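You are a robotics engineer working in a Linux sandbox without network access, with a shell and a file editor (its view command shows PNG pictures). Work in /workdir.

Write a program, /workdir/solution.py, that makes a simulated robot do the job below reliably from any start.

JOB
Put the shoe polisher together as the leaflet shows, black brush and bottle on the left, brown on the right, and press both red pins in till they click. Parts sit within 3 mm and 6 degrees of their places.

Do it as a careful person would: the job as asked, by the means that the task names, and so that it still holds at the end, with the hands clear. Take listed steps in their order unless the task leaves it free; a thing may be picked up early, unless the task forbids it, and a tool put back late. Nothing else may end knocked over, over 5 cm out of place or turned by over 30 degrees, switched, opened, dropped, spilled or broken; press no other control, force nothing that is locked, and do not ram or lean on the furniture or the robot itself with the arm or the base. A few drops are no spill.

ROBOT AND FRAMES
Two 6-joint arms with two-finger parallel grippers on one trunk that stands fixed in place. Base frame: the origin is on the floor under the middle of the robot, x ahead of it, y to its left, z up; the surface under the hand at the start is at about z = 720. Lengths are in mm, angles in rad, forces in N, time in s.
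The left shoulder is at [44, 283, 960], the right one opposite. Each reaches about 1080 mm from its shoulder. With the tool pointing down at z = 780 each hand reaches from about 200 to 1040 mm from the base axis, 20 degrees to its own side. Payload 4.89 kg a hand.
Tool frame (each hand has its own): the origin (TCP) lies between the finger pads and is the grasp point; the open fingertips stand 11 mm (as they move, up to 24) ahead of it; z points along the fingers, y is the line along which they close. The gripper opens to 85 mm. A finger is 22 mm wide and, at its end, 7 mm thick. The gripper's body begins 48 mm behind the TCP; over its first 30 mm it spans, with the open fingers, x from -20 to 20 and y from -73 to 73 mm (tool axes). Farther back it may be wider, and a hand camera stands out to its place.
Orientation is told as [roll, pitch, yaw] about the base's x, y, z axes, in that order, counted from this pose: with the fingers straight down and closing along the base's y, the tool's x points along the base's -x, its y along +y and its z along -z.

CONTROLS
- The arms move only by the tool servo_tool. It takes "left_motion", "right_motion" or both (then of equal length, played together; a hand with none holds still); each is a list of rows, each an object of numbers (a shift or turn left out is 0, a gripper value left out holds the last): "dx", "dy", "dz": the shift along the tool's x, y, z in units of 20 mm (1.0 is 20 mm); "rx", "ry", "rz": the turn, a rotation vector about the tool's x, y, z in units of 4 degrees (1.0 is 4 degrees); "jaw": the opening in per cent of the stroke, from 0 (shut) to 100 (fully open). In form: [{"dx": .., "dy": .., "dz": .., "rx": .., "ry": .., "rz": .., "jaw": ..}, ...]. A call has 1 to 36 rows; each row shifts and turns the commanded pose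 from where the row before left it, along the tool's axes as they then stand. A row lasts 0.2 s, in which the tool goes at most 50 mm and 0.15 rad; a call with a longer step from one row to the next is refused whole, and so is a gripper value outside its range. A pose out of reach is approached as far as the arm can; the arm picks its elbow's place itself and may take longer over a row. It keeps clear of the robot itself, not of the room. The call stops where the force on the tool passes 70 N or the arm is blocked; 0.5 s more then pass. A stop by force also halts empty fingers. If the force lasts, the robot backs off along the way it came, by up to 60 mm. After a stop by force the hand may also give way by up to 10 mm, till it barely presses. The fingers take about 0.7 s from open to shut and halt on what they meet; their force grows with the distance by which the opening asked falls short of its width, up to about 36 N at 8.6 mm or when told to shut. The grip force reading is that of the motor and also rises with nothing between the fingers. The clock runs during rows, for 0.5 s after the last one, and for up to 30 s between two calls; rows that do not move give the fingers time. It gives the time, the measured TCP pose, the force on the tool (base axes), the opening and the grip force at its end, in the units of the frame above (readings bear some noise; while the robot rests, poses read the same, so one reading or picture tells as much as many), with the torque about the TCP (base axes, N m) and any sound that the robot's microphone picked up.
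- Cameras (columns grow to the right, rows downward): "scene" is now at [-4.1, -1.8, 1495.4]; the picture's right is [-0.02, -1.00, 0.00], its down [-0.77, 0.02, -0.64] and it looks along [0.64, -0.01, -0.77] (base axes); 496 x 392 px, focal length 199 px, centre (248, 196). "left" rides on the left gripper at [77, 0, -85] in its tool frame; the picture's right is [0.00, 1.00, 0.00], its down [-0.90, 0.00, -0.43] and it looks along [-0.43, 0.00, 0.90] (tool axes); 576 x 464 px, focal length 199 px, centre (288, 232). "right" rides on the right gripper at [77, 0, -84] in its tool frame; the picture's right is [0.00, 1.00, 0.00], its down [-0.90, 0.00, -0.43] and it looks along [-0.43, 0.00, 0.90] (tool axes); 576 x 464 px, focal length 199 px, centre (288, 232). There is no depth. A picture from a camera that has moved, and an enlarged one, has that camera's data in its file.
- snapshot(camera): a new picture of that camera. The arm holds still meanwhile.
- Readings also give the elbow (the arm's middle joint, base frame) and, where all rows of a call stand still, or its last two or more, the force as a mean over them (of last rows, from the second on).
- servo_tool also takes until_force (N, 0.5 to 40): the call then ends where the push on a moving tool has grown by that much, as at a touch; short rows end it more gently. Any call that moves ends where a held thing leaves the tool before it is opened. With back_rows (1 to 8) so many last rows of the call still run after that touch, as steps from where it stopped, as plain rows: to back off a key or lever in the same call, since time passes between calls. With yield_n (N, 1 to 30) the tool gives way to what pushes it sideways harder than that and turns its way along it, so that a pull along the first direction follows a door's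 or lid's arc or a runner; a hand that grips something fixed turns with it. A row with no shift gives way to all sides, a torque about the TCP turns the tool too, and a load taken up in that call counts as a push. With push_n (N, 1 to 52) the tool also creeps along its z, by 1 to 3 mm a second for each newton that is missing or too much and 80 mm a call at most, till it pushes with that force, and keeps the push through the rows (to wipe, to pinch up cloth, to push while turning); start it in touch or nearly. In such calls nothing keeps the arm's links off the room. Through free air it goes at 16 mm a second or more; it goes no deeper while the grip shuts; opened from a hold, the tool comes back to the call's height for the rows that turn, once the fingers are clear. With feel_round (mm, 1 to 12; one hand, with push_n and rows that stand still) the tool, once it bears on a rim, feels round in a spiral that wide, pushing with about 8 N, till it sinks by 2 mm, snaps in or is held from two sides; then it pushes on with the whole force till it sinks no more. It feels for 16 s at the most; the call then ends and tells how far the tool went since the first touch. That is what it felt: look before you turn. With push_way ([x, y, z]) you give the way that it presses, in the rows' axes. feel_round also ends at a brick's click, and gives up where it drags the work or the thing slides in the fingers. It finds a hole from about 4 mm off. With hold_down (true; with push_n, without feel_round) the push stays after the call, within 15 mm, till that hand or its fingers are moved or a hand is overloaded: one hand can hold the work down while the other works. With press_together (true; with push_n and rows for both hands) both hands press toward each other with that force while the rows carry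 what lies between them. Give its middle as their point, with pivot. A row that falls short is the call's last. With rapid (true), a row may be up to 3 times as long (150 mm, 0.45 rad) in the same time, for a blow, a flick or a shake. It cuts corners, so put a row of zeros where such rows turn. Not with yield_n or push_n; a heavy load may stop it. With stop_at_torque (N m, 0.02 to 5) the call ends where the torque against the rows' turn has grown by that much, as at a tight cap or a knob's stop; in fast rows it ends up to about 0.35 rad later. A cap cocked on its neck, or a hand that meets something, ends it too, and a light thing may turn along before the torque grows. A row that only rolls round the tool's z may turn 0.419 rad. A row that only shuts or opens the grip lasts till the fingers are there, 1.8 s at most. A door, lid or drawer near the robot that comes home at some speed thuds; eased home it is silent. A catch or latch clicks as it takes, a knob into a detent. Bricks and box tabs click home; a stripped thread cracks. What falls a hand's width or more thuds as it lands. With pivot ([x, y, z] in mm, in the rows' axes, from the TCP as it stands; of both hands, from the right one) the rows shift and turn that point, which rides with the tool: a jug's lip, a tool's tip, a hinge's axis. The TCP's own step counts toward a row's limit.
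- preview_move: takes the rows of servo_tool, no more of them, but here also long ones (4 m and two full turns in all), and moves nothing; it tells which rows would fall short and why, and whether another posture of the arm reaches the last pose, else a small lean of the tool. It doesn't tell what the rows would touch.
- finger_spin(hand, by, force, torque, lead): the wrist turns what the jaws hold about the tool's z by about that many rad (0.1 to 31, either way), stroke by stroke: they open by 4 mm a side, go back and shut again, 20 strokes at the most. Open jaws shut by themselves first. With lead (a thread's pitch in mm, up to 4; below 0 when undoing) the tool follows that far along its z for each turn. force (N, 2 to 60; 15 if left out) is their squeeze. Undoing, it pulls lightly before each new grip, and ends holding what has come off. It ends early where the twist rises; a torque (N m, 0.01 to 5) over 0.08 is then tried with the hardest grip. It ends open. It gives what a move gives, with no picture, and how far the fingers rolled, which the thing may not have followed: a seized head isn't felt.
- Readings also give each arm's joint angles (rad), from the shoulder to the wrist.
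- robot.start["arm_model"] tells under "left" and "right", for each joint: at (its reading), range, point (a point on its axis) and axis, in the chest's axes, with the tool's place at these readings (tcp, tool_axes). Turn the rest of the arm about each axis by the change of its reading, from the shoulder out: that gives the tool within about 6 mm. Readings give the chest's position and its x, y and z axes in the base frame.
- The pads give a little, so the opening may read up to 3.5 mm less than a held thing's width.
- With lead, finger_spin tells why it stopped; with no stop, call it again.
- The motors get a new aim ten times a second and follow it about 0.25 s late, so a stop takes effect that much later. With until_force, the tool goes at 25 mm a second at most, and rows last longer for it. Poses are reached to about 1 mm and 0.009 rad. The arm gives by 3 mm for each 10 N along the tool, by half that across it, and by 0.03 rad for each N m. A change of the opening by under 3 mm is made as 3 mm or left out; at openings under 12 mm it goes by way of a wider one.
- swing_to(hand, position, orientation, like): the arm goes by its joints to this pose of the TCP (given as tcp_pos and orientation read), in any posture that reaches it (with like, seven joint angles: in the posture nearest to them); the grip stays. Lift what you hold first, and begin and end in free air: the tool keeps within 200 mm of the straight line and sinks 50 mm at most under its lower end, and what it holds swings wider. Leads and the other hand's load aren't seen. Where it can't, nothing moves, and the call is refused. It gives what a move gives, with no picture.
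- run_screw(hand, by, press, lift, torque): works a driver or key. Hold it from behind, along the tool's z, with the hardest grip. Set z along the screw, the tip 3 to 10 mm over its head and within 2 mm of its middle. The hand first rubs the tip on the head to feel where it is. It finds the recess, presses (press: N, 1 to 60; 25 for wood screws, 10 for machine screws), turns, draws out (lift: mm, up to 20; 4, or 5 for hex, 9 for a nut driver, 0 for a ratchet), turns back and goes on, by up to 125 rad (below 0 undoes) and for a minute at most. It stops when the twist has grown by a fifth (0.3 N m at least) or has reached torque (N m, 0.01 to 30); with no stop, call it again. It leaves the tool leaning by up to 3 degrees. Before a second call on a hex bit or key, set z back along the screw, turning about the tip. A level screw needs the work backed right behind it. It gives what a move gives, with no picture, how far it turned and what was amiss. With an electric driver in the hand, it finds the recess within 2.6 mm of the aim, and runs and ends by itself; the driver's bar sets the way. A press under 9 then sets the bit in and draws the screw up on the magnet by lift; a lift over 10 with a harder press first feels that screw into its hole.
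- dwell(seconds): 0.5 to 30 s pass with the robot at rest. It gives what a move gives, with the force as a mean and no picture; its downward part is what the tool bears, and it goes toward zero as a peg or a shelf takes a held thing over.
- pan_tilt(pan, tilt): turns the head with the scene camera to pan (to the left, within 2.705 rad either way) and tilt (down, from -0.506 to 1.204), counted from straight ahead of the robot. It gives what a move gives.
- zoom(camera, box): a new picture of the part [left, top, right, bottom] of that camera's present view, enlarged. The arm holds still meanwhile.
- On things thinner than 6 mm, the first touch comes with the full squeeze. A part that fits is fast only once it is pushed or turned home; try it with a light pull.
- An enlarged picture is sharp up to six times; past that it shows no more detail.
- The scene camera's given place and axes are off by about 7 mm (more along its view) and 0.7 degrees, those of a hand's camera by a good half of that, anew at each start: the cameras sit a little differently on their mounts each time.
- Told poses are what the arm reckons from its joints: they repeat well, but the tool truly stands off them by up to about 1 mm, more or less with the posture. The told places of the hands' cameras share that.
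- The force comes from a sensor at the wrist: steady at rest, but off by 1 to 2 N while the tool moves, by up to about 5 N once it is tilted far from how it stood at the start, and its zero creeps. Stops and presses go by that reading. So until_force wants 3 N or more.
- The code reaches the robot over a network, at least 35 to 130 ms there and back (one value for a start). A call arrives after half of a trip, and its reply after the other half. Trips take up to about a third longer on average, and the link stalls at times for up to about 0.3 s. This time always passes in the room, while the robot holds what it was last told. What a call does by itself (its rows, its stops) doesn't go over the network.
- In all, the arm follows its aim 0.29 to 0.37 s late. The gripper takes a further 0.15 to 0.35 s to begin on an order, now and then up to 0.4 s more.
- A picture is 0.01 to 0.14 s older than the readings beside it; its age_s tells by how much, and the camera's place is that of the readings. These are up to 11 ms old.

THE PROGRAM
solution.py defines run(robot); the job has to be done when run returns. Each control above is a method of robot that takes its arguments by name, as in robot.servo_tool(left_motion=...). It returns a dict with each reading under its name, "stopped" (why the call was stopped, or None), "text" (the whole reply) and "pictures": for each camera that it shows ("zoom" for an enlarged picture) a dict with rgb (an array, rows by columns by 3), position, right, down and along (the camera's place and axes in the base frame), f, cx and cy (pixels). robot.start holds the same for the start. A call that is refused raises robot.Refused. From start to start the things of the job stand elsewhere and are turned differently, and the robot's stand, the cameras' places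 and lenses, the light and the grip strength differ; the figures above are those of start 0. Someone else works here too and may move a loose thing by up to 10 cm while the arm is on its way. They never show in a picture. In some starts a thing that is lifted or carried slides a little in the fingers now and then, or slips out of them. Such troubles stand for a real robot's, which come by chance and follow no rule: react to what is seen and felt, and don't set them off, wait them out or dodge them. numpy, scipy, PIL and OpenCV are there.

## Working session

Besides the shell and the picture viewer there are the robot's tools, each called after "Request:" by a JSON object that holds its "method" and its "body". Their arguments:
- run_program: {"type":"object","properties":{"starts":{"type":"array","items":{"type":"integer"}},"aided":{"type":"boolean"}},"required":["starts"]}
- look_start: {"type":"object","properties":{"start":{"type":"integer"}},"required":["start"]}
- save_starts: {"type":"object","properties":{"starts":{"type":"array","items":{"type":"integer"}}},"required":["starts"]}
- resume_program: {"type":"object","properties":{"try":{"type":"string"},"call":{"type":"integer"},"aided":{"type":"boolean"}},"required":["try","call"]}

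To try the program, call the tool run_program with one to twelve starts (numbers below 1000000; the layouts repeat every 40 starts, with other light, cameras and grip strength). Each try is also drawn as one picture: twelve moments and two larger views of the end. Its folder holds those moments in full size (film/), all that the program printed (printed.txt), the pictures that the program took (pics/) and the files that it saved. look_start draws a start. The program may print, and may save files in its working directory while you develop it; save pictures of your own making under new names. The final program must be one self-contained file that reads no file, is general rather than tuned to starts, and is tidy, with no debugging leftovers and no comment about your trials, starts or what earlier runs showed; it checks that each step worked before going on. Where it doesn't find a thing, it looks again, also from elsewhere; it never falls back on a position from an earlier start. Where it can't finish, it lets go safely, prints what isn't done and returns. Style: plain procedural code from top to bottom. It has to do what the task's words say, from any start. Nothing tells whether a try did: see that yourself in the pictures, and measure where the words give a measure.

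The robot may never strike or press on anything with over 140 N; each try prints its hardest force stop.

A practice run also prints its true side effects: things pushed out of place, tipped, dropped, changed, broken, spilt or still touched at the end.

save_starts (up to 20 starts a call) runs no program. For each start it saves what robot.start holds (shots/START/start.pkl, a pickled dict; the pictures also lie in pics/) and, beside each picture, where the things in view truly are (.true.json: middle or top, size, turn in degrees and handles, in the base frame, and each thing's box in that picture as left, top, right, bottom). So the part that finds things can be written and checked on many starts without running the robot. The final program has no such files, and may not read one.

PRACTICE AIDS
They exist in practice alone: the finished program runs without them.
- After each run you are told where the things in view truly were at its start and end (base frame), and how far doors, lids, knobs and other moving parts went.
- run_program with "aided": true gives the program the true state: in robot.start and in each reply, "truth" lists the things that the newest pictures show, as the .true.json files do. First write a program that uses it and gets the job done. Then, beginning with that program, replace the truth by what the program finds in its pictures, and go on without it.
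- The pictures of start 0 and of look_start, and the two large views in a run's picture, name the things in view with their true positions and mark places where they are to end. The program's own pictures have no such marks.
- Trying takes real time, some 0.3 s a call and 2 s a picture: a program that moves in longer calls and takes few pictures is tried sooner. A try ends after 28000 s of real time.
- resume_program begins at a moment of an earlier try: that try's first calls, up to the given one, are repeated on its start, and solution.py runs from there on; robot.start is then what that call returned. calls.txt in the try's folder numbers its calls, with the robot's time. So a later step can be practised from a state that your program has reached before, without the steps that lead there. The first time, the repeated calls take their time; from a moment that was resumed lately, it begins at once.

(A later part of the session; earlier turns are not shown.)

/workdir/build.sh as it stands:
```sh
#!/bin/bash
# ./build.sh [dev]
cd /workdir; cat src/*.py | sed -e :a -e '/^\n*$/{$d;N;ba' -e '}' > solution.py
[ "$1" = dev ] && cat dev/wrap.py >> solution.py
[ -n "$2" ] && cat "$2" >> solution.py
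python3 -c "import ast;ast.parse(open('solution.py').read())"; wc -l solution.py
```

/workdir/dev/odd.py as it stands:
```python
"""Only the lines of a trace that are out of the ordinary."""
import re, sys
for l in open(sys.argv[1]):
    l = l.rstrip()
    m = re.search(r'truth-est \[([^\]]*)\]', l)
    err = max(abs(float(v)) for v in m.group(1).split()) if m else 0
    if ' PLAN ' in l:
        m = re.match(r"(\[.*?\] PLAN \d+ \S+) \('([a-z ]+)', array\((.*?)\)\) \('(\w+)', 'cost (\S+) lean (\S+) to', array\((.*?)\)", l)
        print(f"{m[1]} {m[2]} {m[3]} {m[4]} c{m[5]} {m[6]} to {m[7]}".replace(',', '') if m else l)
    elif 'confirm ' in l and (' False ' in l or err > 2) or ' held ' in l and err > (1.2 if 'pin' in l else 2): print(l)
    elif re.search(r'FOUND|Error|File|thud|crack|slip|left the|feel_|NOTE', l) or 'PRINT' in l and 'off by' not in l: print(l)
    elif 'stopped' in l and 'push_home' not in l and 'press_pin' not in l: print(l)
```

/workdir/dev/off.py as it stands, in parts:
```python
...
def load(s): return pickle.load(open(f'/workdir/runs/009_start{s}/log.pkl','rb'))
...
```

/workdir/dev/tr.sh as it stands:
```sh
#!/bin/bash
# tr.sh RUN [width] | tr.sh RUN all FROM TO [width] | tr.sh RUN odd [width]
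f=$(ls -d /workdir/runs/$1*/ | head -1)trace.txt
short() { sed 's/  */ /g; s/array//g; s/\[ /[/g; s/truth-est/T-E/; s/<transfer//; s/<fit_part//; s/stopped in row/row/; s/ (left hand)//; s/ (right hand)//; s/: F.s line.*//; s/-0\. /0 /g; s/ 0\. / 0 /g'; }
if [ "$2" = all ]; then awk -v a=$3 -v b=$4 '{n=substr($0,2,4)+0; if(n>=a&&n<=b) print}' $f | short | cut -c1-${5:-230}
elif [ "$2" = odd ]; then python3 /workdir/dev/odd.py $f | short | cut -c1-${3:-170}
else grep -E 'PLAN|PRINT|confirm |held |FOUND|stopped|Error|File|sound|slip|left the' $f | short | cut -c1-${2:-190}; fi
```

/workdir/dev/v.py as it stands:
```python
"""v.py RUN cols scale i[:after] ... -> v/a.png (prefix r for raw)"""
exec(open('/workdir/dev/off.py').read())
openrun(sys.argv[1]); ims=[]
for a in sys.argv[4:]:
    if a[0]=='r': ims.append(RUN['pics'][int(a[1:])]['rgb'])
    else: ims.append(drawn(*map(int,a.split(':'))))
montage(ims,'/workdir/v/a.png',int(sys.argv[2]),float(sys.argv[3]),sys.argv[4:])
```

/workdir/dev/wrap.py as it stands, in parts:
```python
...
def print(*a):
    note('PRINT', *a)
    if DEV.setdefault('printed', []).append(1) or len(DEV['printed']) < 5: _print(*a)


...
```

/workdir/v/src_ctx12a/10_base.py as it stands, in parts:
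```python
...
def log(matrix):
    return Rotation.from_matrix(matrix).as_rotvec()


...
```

View /workdir/runs/053_start37/film.png

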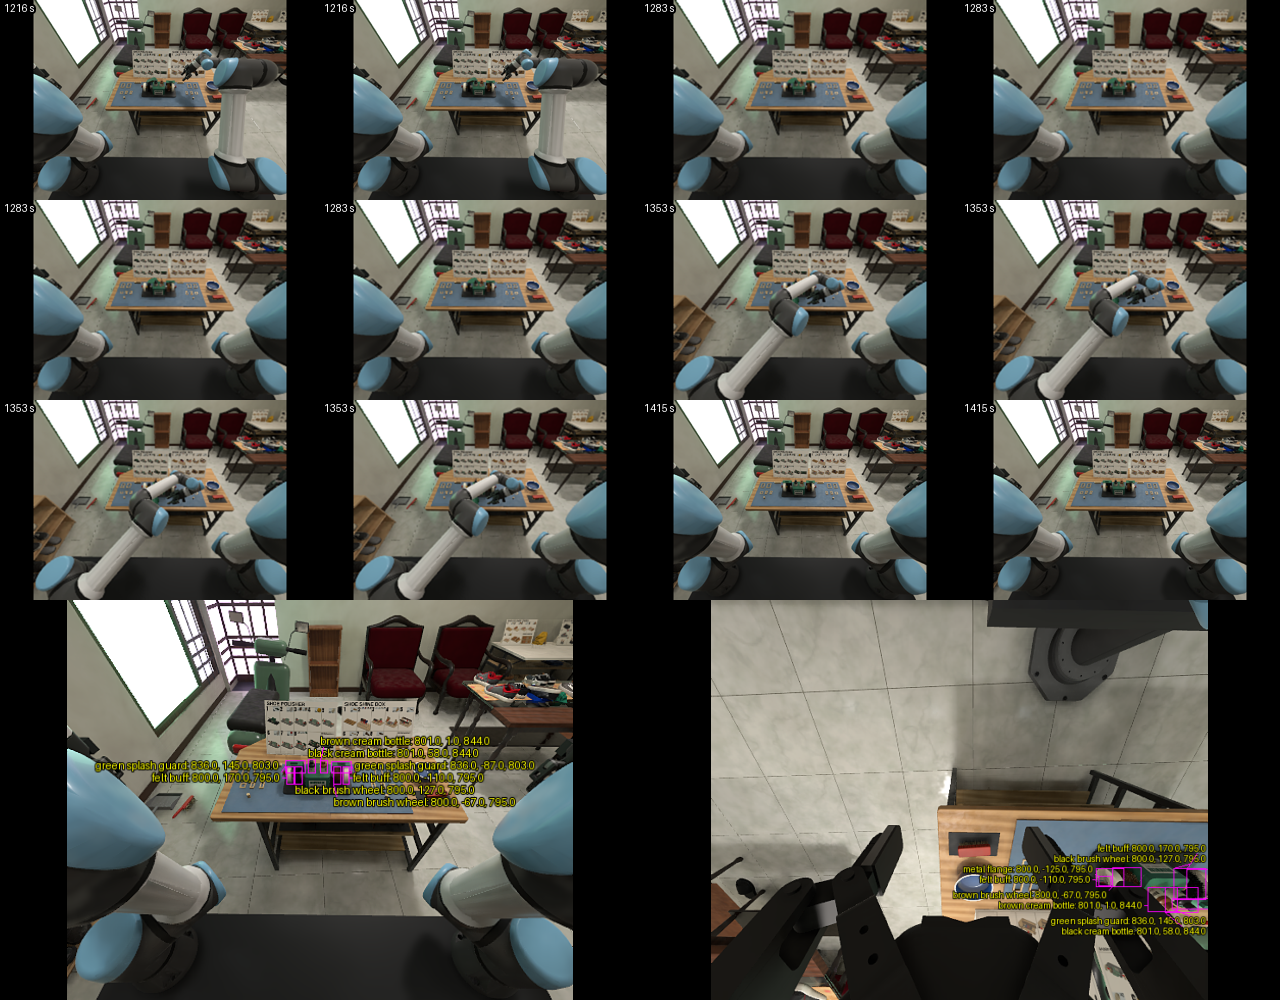

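```bash
cd /workdir; ls runs/053_start37/film runs/053_start37/pics | tail -40; dev/tr.sh 053_start37 all 655 690 200
```

```text
690_zoom.json
690_zoom.png
691_zoom.json
691_zoom.png
693_zoom.json
693_zoom.png
695_zoom.json
695_zoom.png
707_zoom.json
707_zoom.png
709_zoom.json
709_zoom.png
711_zoom.json
711_zoom.png
712_zoom.json
712_zoom.png
713_zoom.json
713_zoom.png
716_zoom.json
716_zoom.png
718_zoom.json
718_zoom.png
726_zoom.json
726_zoom.png
727_zoom.json
727_zoom.png
732_zoom.json
732_zoom.png
733_zoom.json
733_zoom.png
738_zoom.json
738_zoom.png
740_zoom.json
740_zoom.png
743_zoom.json
743_zoom.png
744_zoom.json
744_zoom.png
745_zoom.json
745_zoom.png
[655 1344.9] look 30 scene head_views<keep_watch<assemble
[656 1344.9] look 31 scene head_views<keep_watch<assemble
[656 1344.9] watch 3 gu90 gu84 bl78 br79
[656 1344.9] PLAN 3 0.4s ('guard', ([-137.5, 57.5, 7.2])) ('left', 'cost 2.0 lean 55/10 to', ([38.2, 115.9, 74. ]), 'grip', ([-16.4, 0 , 71.7]), 52, 48, '')
[657 1352.6] l travel<side_view<approach 26 rows jaw52 p [-195.3 -94. 93.1] miss [1.4 0.3 -0.3] F [-0.8, -0.7, 0.4] gap 52.4 
[658 1352.6] look 32 left close_look<side_view<approach
[659 1354.5] l travel<approach 5 rows jaw52 p [-132.3 -53.9 66.8] miss [0.8 1.2 -0.6] F [-1.1, -0.9, -0.2] gap 52.4 
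[660 1354.5] look 33 left close_look<approach
[660 1354.5] confirm guard [32, 33] True mark 0.73 [-137.4 57.1 7.2] moved [0. -0.4 0 ] axis [3. -91. 42.] (T-E [0.4 -0.1 -0.2] tilt 65)
[661 1357.4] l take<carry_out 1 rows jaw52 p [-133.8 -38.7 55.7] miss [0.4 0.2 -0.1] F [0.4, -0.5, 0.2] gap 52.4 
[662 1359.2] l take<carry_out 5 rows until=6 p [-134.5 -16.6 40.4] miss [0.4 0.1 -0.1] F [0.6, 0.6, 0.2] gap 52.4 
[663 1360.8] l take<carry_out 4 rows until=6 p [-134.6 -9.9 36. ] miss [0.5 0.2 0 ] F [-0.1, 0.0, 0.3] gap 52.4 
[664 1363.1] l set_jaw<take 5 rows jaw0 p [-134.5 -9.9 36.1] miss [0.6 0.2 0.1] F [-0.1, -0.3, -0.1] gap 36.0 
[665 1365.0] l take<carry_out 6 rows until=20 p [-134.6 -9.7 65.6] miss [0.5 0.4 -0.4] F [-0.3, 0.1, -0.9] gap 36.0 
[666 1370.9] l travel<line_up<bring_home 25 rows p [36. 116.6 179. ] miss [-0.7 0.8 -1. ] F [-0.3, -1.8, -0.2] gap 36.0 
[667 1376.3] r travel<go_to_see<peek 23 rows jaw85 p [41.5 -87.3 235.7] miss [-0.5 1.1 -0.2] F [2.7, 0.1, -1.8] gap 84.8 
[668 1376.3] look 34 right close_look<peek<measure_held
[669 1376.3] look 35 left close_look<measure_held<line_up
[669 1376.3] held guard change [-2.9 1.1 -0.7] [-0.9 -1.6 -0.4] (T-E [-0.3 -1. -0.1] tilt 2)
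[670 1382.4] r travel<park<use 23 rows p [-399.7 -628.2 371. ] miss [-0.4 0.2 0.3] F [-1.2, 1.5, -0.5] gap 84.8 
[671 1384.0] l line_up<bring_home 4 rows p [35.8 116.3 171.5] miss [0.1 0.3 -0.4] F [-0.6, -2.3, -0.4] gap 36.0 
[672 1386.9] l push_home<bring_home 11 rows until=10.0 p [35.2 116.1 147.7] miss [-0.5 0.1 3.8] F [-1.6, -2.3, 9.0] gap 36.0 
[673 1392.3] r travel<go_to_see<peek 23 rows jaw85 p [41.3 -88.2 205. ] miss [-1.2 0.7 0.2] F [3.7, 1.0, -1.5] gap 84.8 
[674 1392.3] look 36 right close_look<peek<measure_held
[675 1392.3] look 37 left close_look<measure_held<bring_home
[675 1392.3] held guard change [-0.2 -0.6 0.1] [0.2 -0.2 0.1] (T-E [0.1 -0.4 0.5] tilt 1)
[676 1398.3] r travel<park<use 23 rows p [-399.7 -628.6 371.2] miss [-0.4 -0.2 0.5] F [-0.8, -0.1, -0.2] gap 84.8 
[677 1400.9] l set_jaw<let_go 3 rows jaw48 p [35. 116. 147.6] miss [-0.7 0 3.7] F [-0.1, -2.3, 0.9] gap 48.0 
[678 1402.3] l let_go<carry_out 3 rows p [39.4 115.9 162. ] miss [-0.2 -0.4 -4.6] F [-0.3, -2.4, -0.5] gap 48.0 
[679 1403.8] l let_go<carry_out 4 rows p [46.5 116.4 196.9] miss [-0.2 -0.5 0.1] F [-0.8, -1.7, 0.1] gap 48.0 
[680 1403.8] look 38 left close_look<seen_at_rest<secure
[681 1408.1] l travel<go_to_see<peek 16 rows jaw85 p [42.4 230.1 161.1] miss [-0.8 -0.1 0.3] F [-0.7, -2.7, 1.5] gap 84.8 
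[682 1408.1] look 39 left close_look<peek<seen_at_rest
[682 1408.1] confirm guard [38, 39] True mark 0.90 [35.7 115.7 73.8] moved [-2. 0.4 -0.7] axis [-4. 0 100.] (T-E [0.3 -0.7 0.2] tilt 3)
[683 1413.1] l travel<park<head_views 20 rows p [-401.2 568.4 371. ] miss [-1.6 -2.2 0.7] F [0.7, -2.0, 0.1] gap 84.8 
[684 1414.2] l travel<park<head_views 2 rows p [-399.5 570.5 371.2] miss [0. -0.1 0.9] F [-0.5, -1.6, 0.4] gap 84.8 
[685 1414.2] look 40 scene head_views<keep_watch<assemble
[686 1414.2] look 41 scene head_views<keep_watch<assemble
[687 1414.2] look 42 scene head_views<keep_watch<assemble
[687 1414.2] watch 4 gu86 gu87 bl77 br79
[687 1414.2] PRINT left: []
[687 1414.2] NOTE memory 231 MB cpu 21
```

```bash
cd /workdir; python3 dev/v.py 053_start37 3 1 35 37 38 39 34 36; python3 - <<'E'
import pickle
d=pickle.load(open('runs/053_start37/log.pkl','rb'))
print(type(d), (list(d.keys()) if isinstance(d,dict) else len(d)))
E
```

```text
<class 'dict'> ['pics', 'plans', 'end']
```

View /workdir/v/a.png

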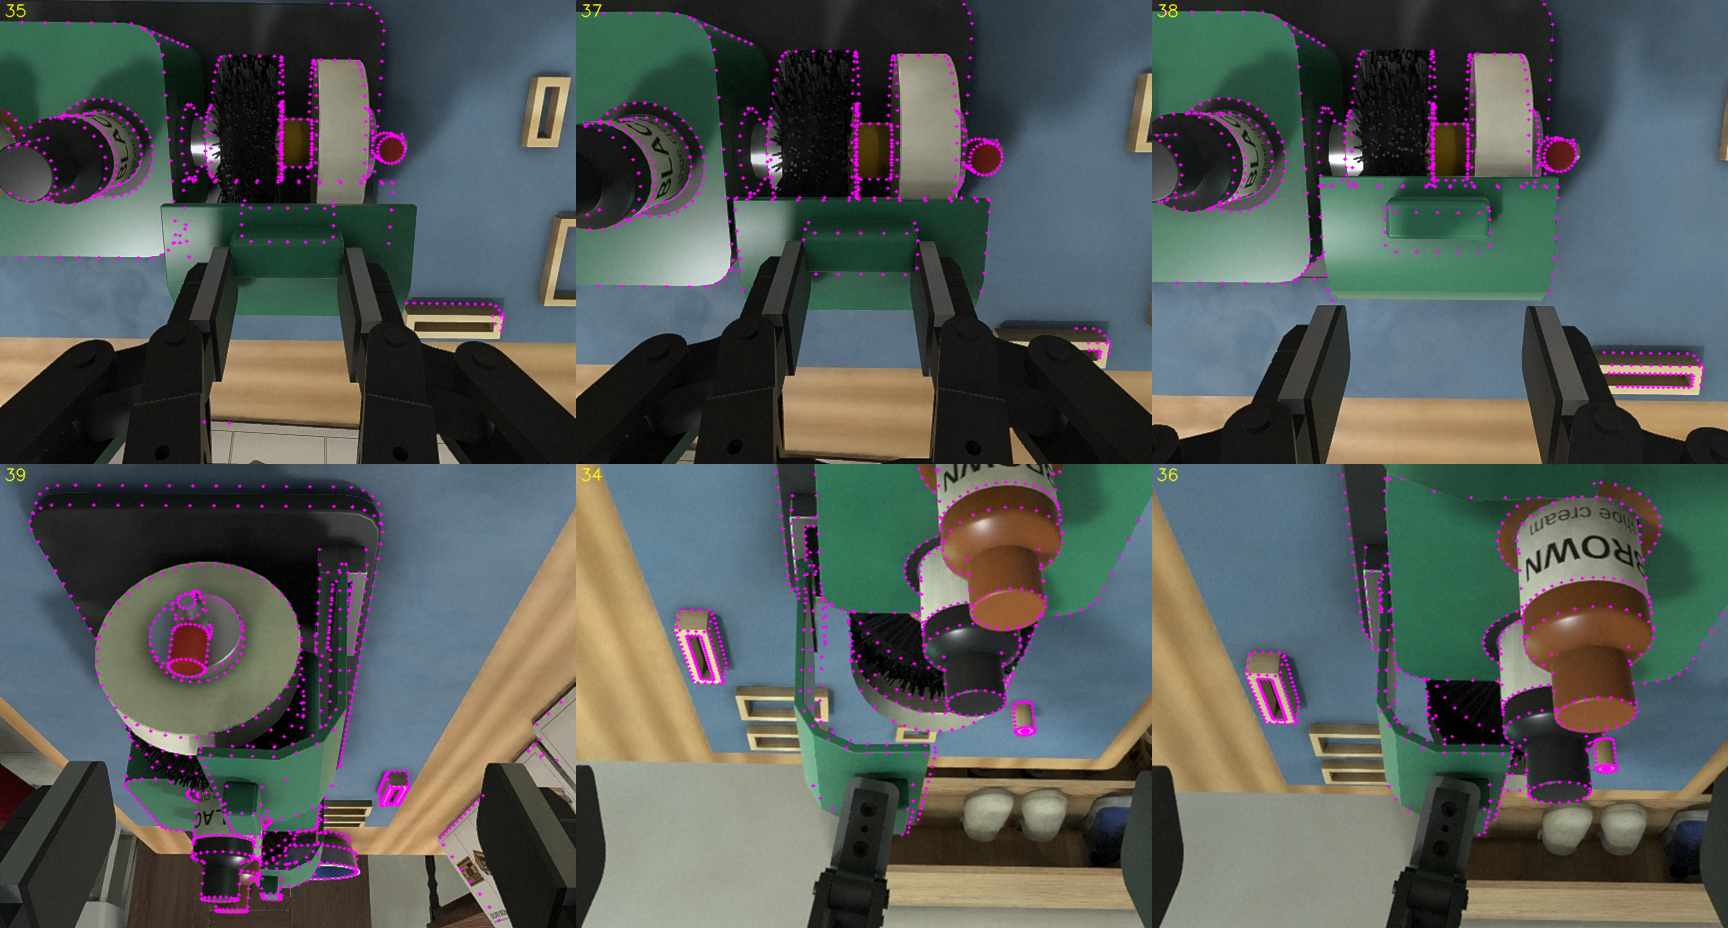

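```bash
cd /workdir; export OMP_NUM_THREADS=1; cp solution.py v/final_054.py; timeout 500 python3 dev/t_plan.py 040_start130 2>&1 | tail -30 | cut -c1-200; ./build.sh; cmp solution.py v/final_054.py
```

```text
040_start130 x700: [brown bottle [ -37. -243.] aside r-0.1 to [-155. -150.]] <brown brush [  94. -334.]> <buff [  95. -402.]> <guard [  62. -253.]> <flange [ -15. -290.]> <spacer [ -14. -391.]> <guard
2239 solution.py
```

Request:
{"method": "run_program", "body": {"starts": [77,170,108,141,143,146]}}

```text
start 77: the program ran to its end; ended at 1289 s after 614 calls; force stops 0; side effects: none; picture: runs/054_start77/film.png
truly, at the start (base frame, mm): metal flange middle [785.0, 320.0, 747.0], turned 0.0 degrees; black brush wheel middle [895.0, 365.0, 772.0], turned 0.0 degrees; yellow spacer middle [785.0, 420.0, 742.0], turned 180.0 degrees; felt buff middle [895.0, 432.0, 771.0], turned 1.0 degrees; metal flange middle [785.0, 370.0, 747.0], turned 0.0 degrees; green splash guard middle [972.0, 110.0, 736.0], turned -6.0 degrees; black cream bottle middle [662.0, 329.0, 766.0], turned -154.0 degrees; metal flange middle [785.0, -260.0, 747.0], turned 0.0 degrees; brown brush wheel middle [895.0, -305.0, 772.0], turned -1.0 degrees; felt buff middle [895.0, -372.0, 771.0], turned 1.0 degrees; green splash guard middle [872.0, -218.0, 736.0], turned 10.0 degrees; brown cream bottle middle [675.0, -224.0, 766.0], turned 15.0 degrees; red locking pin middle [767.0, 464.0, 736.0], turned 83.0 degrees; red locking pin middle [701.0, -288.0, 736.0], turned -79.0 degrees; shoe polisher middle [800.0, 30.0, 777.0], turned -90.0 degrees; blue work board middle [790.0, 30.0, 735.0], turned -90.0 degrees
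truly, at the end (base frame, mm): metal flange middle [800.0, 108.0, 795.0], turned 180.0 degrees; black brush wheel middle [800.0, 127.0, 795.0], turned 180.0 degrees; yellow spacer middle [800.0, 150.0, 795.0], turned 180.0 degrees; felt buff middle [800.0, 169.0, 795.0], turned 180.0 degrees; metal flange middle [800.0, 184.0, 795.0], turned -180.0 degrees; green splash guard middle [836.0, 145.0, 803.0], turned -90.0 degrees; black cream bottle middle [801.0, 58.0, 844.0], turned -149.0 degrees; metal flange middle [800.0, -48.0, 795.0], turned 180.0 degrees; brown brush wheel middle [800.0, -67.0, 795.0], turned 180.0 degrees; yellow spacer middle [800.0, -90.0, 795.0], turned 0.0 degrees; felt buff middle [800.0, -109.0, 795.0], turned 0.0 degrees; metal flange middle [800.0, -124.0, 795.0], turned 0.0 degrees; green splash guard middle [836.0, -86.0, 803.0], turned -90.0 degrees; brown cream bottle middle [800.0, 1.0, 844.0], turned 17.0 degrees; red locking pin middle [800.0, 196.0, 799.0], turned 60.0 degrees; red locking pin middle [800.0, -137.0, 799.0], turned -136.0 degrees

start 170: the program ran to its end; ended at 1325 s after 633 calls; force stops 0; side effects: none; picture: runs/054_start170/film.png
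truly, at the start (base frame, mm): metal flange middle [685.0, 370.0, 747.0], turned 0.0 degrees; black brush wheel middle [795.0, 415.0, 772.0], turned 1.0 degrees; yellow spacer middle [685.0, 470.0, 742.0], turned 180.0 degrees; felt buff middle [795.0, 482.0, 771.0], turned 1.0 degrees; metal flange middle [685.0, 420.0, 747.0], turned 0.0 degrees; green splash guard middle [841.0, 351.0, 731.0], turned 110.0 degrees; black cream bottle middle [649.0, 328.0, 766.0], turned 168.0 degrees; metal flange middle [685.0, -210.0, 747.0], turned 0.0 degrees; brown brush wheel middle [795.0, -255.0, 772.0], turned -6.0 degrees; yellow spacer middle [685.0, -310.0, 742.0], turned 180.0 degrees; felt buff middle [795.0, -322.0, 771.0], turned 1.0 degrees; metal flange middle [685.0, -260.0, 747.0], turned 0.0 degrees; green splash guard middle [762.0, -174.0, 736.0], turned 0.0 degrees; brown cream bottle middle [663.0, -163.0, 766.0], turned -8.0 degrees; red locking pin middle [550.0, 447.0, 736.0], turned -10.0 degrees; red locking pin middle [574.0, -289.0, 736.0], turned -1.0 degrees
truly, at the end (base frame, mm): metal flange middle [700.0, 158.0, 795.0], turned 0.0 degrees; black brush wheel middle [700.0, 177.0, 795.0], turned 180.0 degrees; yellow spacer middle [700.0, 200.0, 795.0], turned 180.0 degrees; felt buff middle [700.0, 219.0, 795.0], turned 180.0 degrees; metal flange middle [700.0, 234.0, 795.0], turned 180.0 degrees; green splash guard middle [736.0, 196.0, 803.0], turned -90.0 degrees; black cream bottle middle [701.0, 109.0, 844.0], turned 161.0 degrees; metal flange middle [700.0, -74.0, 795.0], turned 180.0 degrees; brown brush wheel middle [700.0, -17.0, 795.0], turned 180.0 degrees; yellow spacer middle [700.0, -40.0, 795.0], turned 180.0 degrees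; felt buff middle [700.0, -59.0, 795.0], turned 180.0 degrees; metal flange middle [700.0, 2.0, 795.0], turned 180.0 degrees; green splash guard middle [736.0, -36.0, 803.0], turned -90.0 degrees; brown cream bottle middle [700.0, 51.0, 844.0], turned 0.0 degrees; red locking pin middle [700.0, 246.0, 799.0], turned 74.0 degrees; red locking pin middle [700.0, -87.0, 799.0], turned -75.0 degrees

start 108: the program ran to its end; ended at 1985 s after 966 calls; force stops 0; side effects: none; picture: runs/054_start108/film.png
truly, at the start (base frame, mm): metal flange middle [685.0, 170.0, 747.0], turned 0.0 degrees; black brush wheel middle [795.0, 215.0, 772.0], turned 0.0 degrees; yellow spacer middle [685.0, 270.0, 742.0], turned 180.0 degrees; felt buff middle [795.0, 282.0, 771.0], turned 0.0 degrees; metal flange middle [685.0, 220.0, 747.0], turned 0.0 degrees; green splash guard middle [876.0, 68.0, 741.0], turned 179.0 degrees; black cream bottle middle [534.0, 99.0, 766.0], turned -170.0 degrees; metal flange middle [685.0, -410.0, 747.0], turned 0.0 degrees; brown brush wheel middle [795.0, -455.0, 772.0], turned 0.0 degrees; yellow spacer middle [685.0, -510.0, 742.0], turned 180.0 degrees; felt buff middle [795.0, -522.0, 771.0], turned 0.0 degrees; metal flange middle [685.0, -460.0, 747.0], turned 0.0 degrees; green splash guard middle [868.0, -206.0, 736.0], turned 154.0 degrees; brown cream bottle middle [575.0, -315.0, 766.0], turned 98.0 degrees; red locking pin middle [644.0, 123.0, 736.0], turned 52.0 degrees; red locking pin middle [640.0, -469.0, 736.0], turned -180.0 degrees
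truly, at the end (base frame, mm): metal flange middle [700.0, -42.0, 795.0], turned 180.0 degrees; black brush wheel middle [700.0, -23.0, 795.0], turned 0.0 degrees; yellow spacer middle [700.0, 0.0, 795.0], turned 180.0 degrees; felt buff middle [700.0, 19.0, 795.0], turned 180.0 degrees; metal flange middle [700.0, 34.0, 795.0], turned 0.0 degrees; green splash guard middle [736.0, -4.0, 803.0], turned -90.0 degrees; black cream bottle middle [700.0, -91.0, 844.0], turned -162.0 degrees; metal flange middle [700.0, -198.0, 795.0], turned 0.0 degrees; brown brush wheel middle [700.0, -217.0, 795.0], turned 0.0 degrees; yellow spacer middle [700.0, -240.0, 795.0], turned 0.0 degrees; felt buff middle [700.0, -259.0, 795.0], turned 0.0 degrees; metal flange middle [700.0, -274.0, 795.0], turned 180.0 degrees; green splash guard middle [736.0, -236.0, 803.0], turned -90.0 degrees; brown cream bottle middle [701.0, -149.0, 844.0], turned 103.0 degrees; red locking pin middle [700.0, 46.0, 799.0], turned -169.0 degrees; red locking pin middle [700.0, -287.0, 799.0], turned -75.0 degrees
The black brush slipped out of the fingers.
The black brush slipped out of the fingers.
The buff slipped out of the fingers.
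The pin slipped out of the fingers.

start 141: the program ran to its end; ended at 1436 s after 689 calls; force stops 0; side effects: none; picture: runs/054_start141/film.png
truly, at the start (base frame, mm): metal flange middle [635.0, 320.0, 747.0], turned 0.0 degrees; black brush wheel middle [745.0, 365.0, 772.0], turned 0.0 degrees; yellow spacer middle [635.0, 420.0, 742.0], turned 180.0 degrees; felt buff middle [745.0, 432.0, 771.0], turned 0.0 degrees; metal flange middle [635.0, 370.0, 747.0], turned 0.0 degrees; green splash guard middle [797.0, 99.0, 738.0], turned -120.0 degrees; black cream bottle middle [470.0, 312.0, 766.0], turned -33.0 degrees; metal flange middle [635.0, -260.0, 747.0], turned 0.0 degrees; brown brush wheel middle [745.0, -305.0, 772.0], turned 0.0 degrees; yellow spacer middle [635.0, -360.0, 742.0], turned 180.0 degrees; felt buff middle [745.0, -372.0, 771.0], turned 0.0 degrees; metal flange middle [635.0, -310.0, 747.0], turned 0.0 degrees; green splash guard middle [807.0, -68.0, 731.0], turned 86.0 degrees; brown cream bottle middle [587.0, -205.0, 766.0], turned -177.0 degrees; red locking pin middle [502.0, 376.0, 736.0], turned 76.0 degrees; red locking pin middle [530.0, -384.0, 736.0], turned 158.0 degrees
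truly, at the end (base frame, mm): metal flange middle [650.0, 108.0, 795.0], turned 0.0 degrees; black brush wheel middle [650.0, 127.0, 795.0], turned 180.0 degrees; yellow spacer middle [650.0, 150.0, 795.0], turned 180.0 degrees; felt buff middle [650.0, 169.0, 795.0], turned -180.0 degrees; metal flange middle [650.0, 184.0, 795.0], turned 180.0 degrees; green splash guard middle [686.0, 146.0, 803.0], turned -90.0 degrees; black cream bottle middle [650.0, 58.0, 844.0], turned -30.0 degrees; metal flange middle [650.0, -48.0, 795.0], turned 180.0 degrees; brown brush wheel middle [650.0, -67.0, 795.0], turned 180.0 degrees; yellow spacer middle [650.0, -90.0, 795.0], turned 0.0 degrees; felt buff middle [650.0, -109.0, 795.0], turned 0.0 degrees; metal flange middle [650.0, -124.0, 795.0], turned 0.0 degrees; green splash guard middle [686.0, -86.0, 803.0], turned -90.0 degrees; brown cream bottle middle [651.0, 2.0, 844.0], turned -177.0 degrees; red locking pin middle [650.0, 196.0, 799.0], turned 94.0 degrees; red locking pin middle [650.0, -137.0, 799.0], turned -135.0 degrees
The guard slipped out of the fingers.
The guard slipped out of the fingers.

start 143: the program ran to its end; ended at 1446 s after 706 calls; force stops 0; side effects: none; picture: runs/054_start143/film.png
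truly, at the start (base frame, mm): metal flange middle [685.0, 370.0, 747.0], turned 0.0 degrees; black brush wheel middle [795.0, 415.0, 772.0], turned 0.0 degrees; yellow spacer middle [685.0, 470.0, 742.0], turned 180.0 degrees; felt buff middle [795.0, 482.0, 771.0], turned 0.0 degrees; metal flange middle [685.0, 420.0, 747.0], turned 0.0 degrees; green splash guard middle [881.0, 40.0, 731.0], turned 73.0 degrees; black cream bottle middle [530.0, 358.0, 766.0], turned -66.0 degrees; metal flange middle [685.0, -210.0, 747.0], turned 0.0 degrees; brown brush wheel middle [795.0, -255.0, 772.0], turned 0.0 degrees; yellow spacer middle [685.0, -310.0, 742.0], turned 180.0 degrees; felt buff middle [795.0, -322.0, 771.0], turned 0.0 degrees; metal flange middle [685.0, -260.0, 747.0], turned 0.0 degrees; green splash guard middle [842.0, -183.0, 731.0], turned 75.0 degrees; brown cream bottle middle [681.0, -143.0, 766.0], turned 179.0 degrees; red locking pin middle [533.0, 478.0, 736.0], turned 109.0 degrees; red locking pin middle [570.0, -223.0, 736.0], turned 152.0 degrees
truly, at the end (base frame, mm): metal flange middle [700.0, 158.0, 795.0], turned 0.0 degrees; black brush wheel middle [700.0, 177.0, 795.0], turned 0.0 degrees; yellow spacer middle [700.0, 200.0, 795.0], turned 0.0 degrees; felt buff middle [700.0, 219.0, 795.0], turned 180.0 degrees; metal flange middle [700.0, 234.0, 795.0], turned 0.0 degrees; green splash guard middle [736.0, -36.0, 803.0], turned -90.0 degrees; black cream bottle middle [700.0, 109.0, 844.0], turned -156.0 degrees; metal flange middle [700.0, 2.0, 795.0], turned 180.0 degrees; brown brush wheel middle [700.0, -17.0, 795.0], turned 180.0 degrees; felt buff middle [700.0, -59.0, 795.0], turned 180.0 degrees; metal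 flange middle [700.0, -74.0, 795.0], turned 180.0 degrees; green splash guard middle [736.0, 196.0, 803.0], turned -90.0 degrees; brown cream bottle middle [701.0, 51.0, 844.0], turned -161.0 degrees; red locking pin middle [700.0, 246.0, 799.0], turned -10.0 degrees; red locking pin middle [700.0, -87.0, 799.0], turned -151.0 degrees; nailbrush middle [615.0, -500.0, 741.0], turned -84.0 degrees
The black bottle slipped out of the fingers.

start 146: the program crashed; ended at 2143 s after 1116 calls; force stops 0; side effects: none; picture: runs/054_start146/film.png
truly, at the start (base frame, mm): metal flange middle [735.0, 370.0, 747.0], turned 0.0 degrees; black brush wheel middle [845.0, 415.0, 772.0], turned 0.0 degrees; yellow spacer middle [735.0, 470.0, 742.0], turned 180.0 degrees; felt buff middle [845.0, 482.0, 771.0], turned -1.0 degrees; metal flange middle [735.0, 420.0, 747.0], turned 0.0 degrees; green splash guard middle [872.0, 346.0, 736.0], turned 103.0 degrees; black cream bottle middle [662.0, 296.0, 766.0], turned 63.0 degrees; metal flange middle [735.0, -210.0, 747.0], turned 0.0 degrees; brown brush wheel middle [845.0, -255.0, 772.0], turned 0.0 degrees; yellow spacer middle [735.0, -310.0, 742.0], turned 180.0 degrees; felt buff middle [845.0, -322.0, 771.0], turned -1.0 degrees; metal flange middle [735.0, -260.0, 747.0], turned 0.0 degrees; green splash guard middle [906.0, -128.0, 731.0], turned 79.0 degrees; brown cream bottle middle [642.0, -177.0, 766.0], turned -156.0 degrees; red locking pin middle [609.0, 486.0, 736.0], turned 79.0 degrees; red locking pin middle [627.0, -260.0, 736.0], turned -4.0 degrees
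truly, at the end (base frame, mm): metal flange middle [750.0, 158.0, 795.0], turned 0.0 degrees; black brush wheel middle [750.0, 177.0, 795.0], turned 180.0 degrees; yellow spacer middle [750.0, 200.0, 795.0], turned 0.0 degrees; felt buff middle [750.0, 219.0, 795.0], turned 180.0 degrees; metal flange middle [750.0, 234.0, 795.0], turned 0.0 degrees; green splash guard middle [872.0, 345.0, 736.0], turned 103.0 degrees; black cream bottle middle [751.0, 108.0, 844.0], turned 57.0 degrees; brown brush wheel middle [750.0, -18.0, 795.0], turned 0.0 degrees; yellow spacer middle [750.0, -41.0, 795.0], turned 0.0 degrees; felt buff middle [750.0, -60.0, 795.0], turned 180.0 degrees; metal flange middle [750.0, -75.0, 795.0], turned 180.0 degrees; green splash guard middle [606.0, -164.0, 736.0], turned 1.0 degrees; brown cream bottle middle [751.0, 51.0, 844.0], turned -152.0 degrees; red locking pin middle [750.0, 246.0, 799.0], turned 76.0 degrees; red locking pin middle [750.0, -87.0, 799.0], turned -119.0 degrees
Traceback (most recent call last):
  File "solution.py", line 2229, in run
    assemble()
    ~~~~~~~~^^
  File "solution.py", line 2183, in assemble
    keep_watch()
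    ~~~~~~~~~~^^
  File "solution.py", line 1264, in keep_watch
    if not close(seen, polisher_pose(), 2, 0.015):
           ~~~~~^^^^^^^^^^^^^^^^^^^^^^^^^^^^^^^^^
  File "solution.py", line 81, in close
    return np.linalg.norm(change[:3, 3]) < length and np.linalg.norm(log(change[:3, :3])) < angle
                                                                     ~~~^^^^^^^^^^^^^^^^
  File "solution.py", line 44, in log
    return Rotation.from_matrix(matrix).as_rotvec()
           ~~~~~~~~~~~~~~~~~~~~^^^^^^^^
  File "scipy/spatial/transform/_rotation.pyx", line 1143, in scipy.spatial.transform._rotation.Rotation.from_matrix
ValueError: Non-positive determinant (left-handed or null coordinate frame) in rotation matrix 0: [[ 2.40412938e+94 -3.87642158e+91  0.00000000e+00]
 [-3.87642158e+91  6.25034757e+88  0.00000000e+00]
 [ 0.00000000e+00  0.00000000e+00  7.84117048e+00]].
```

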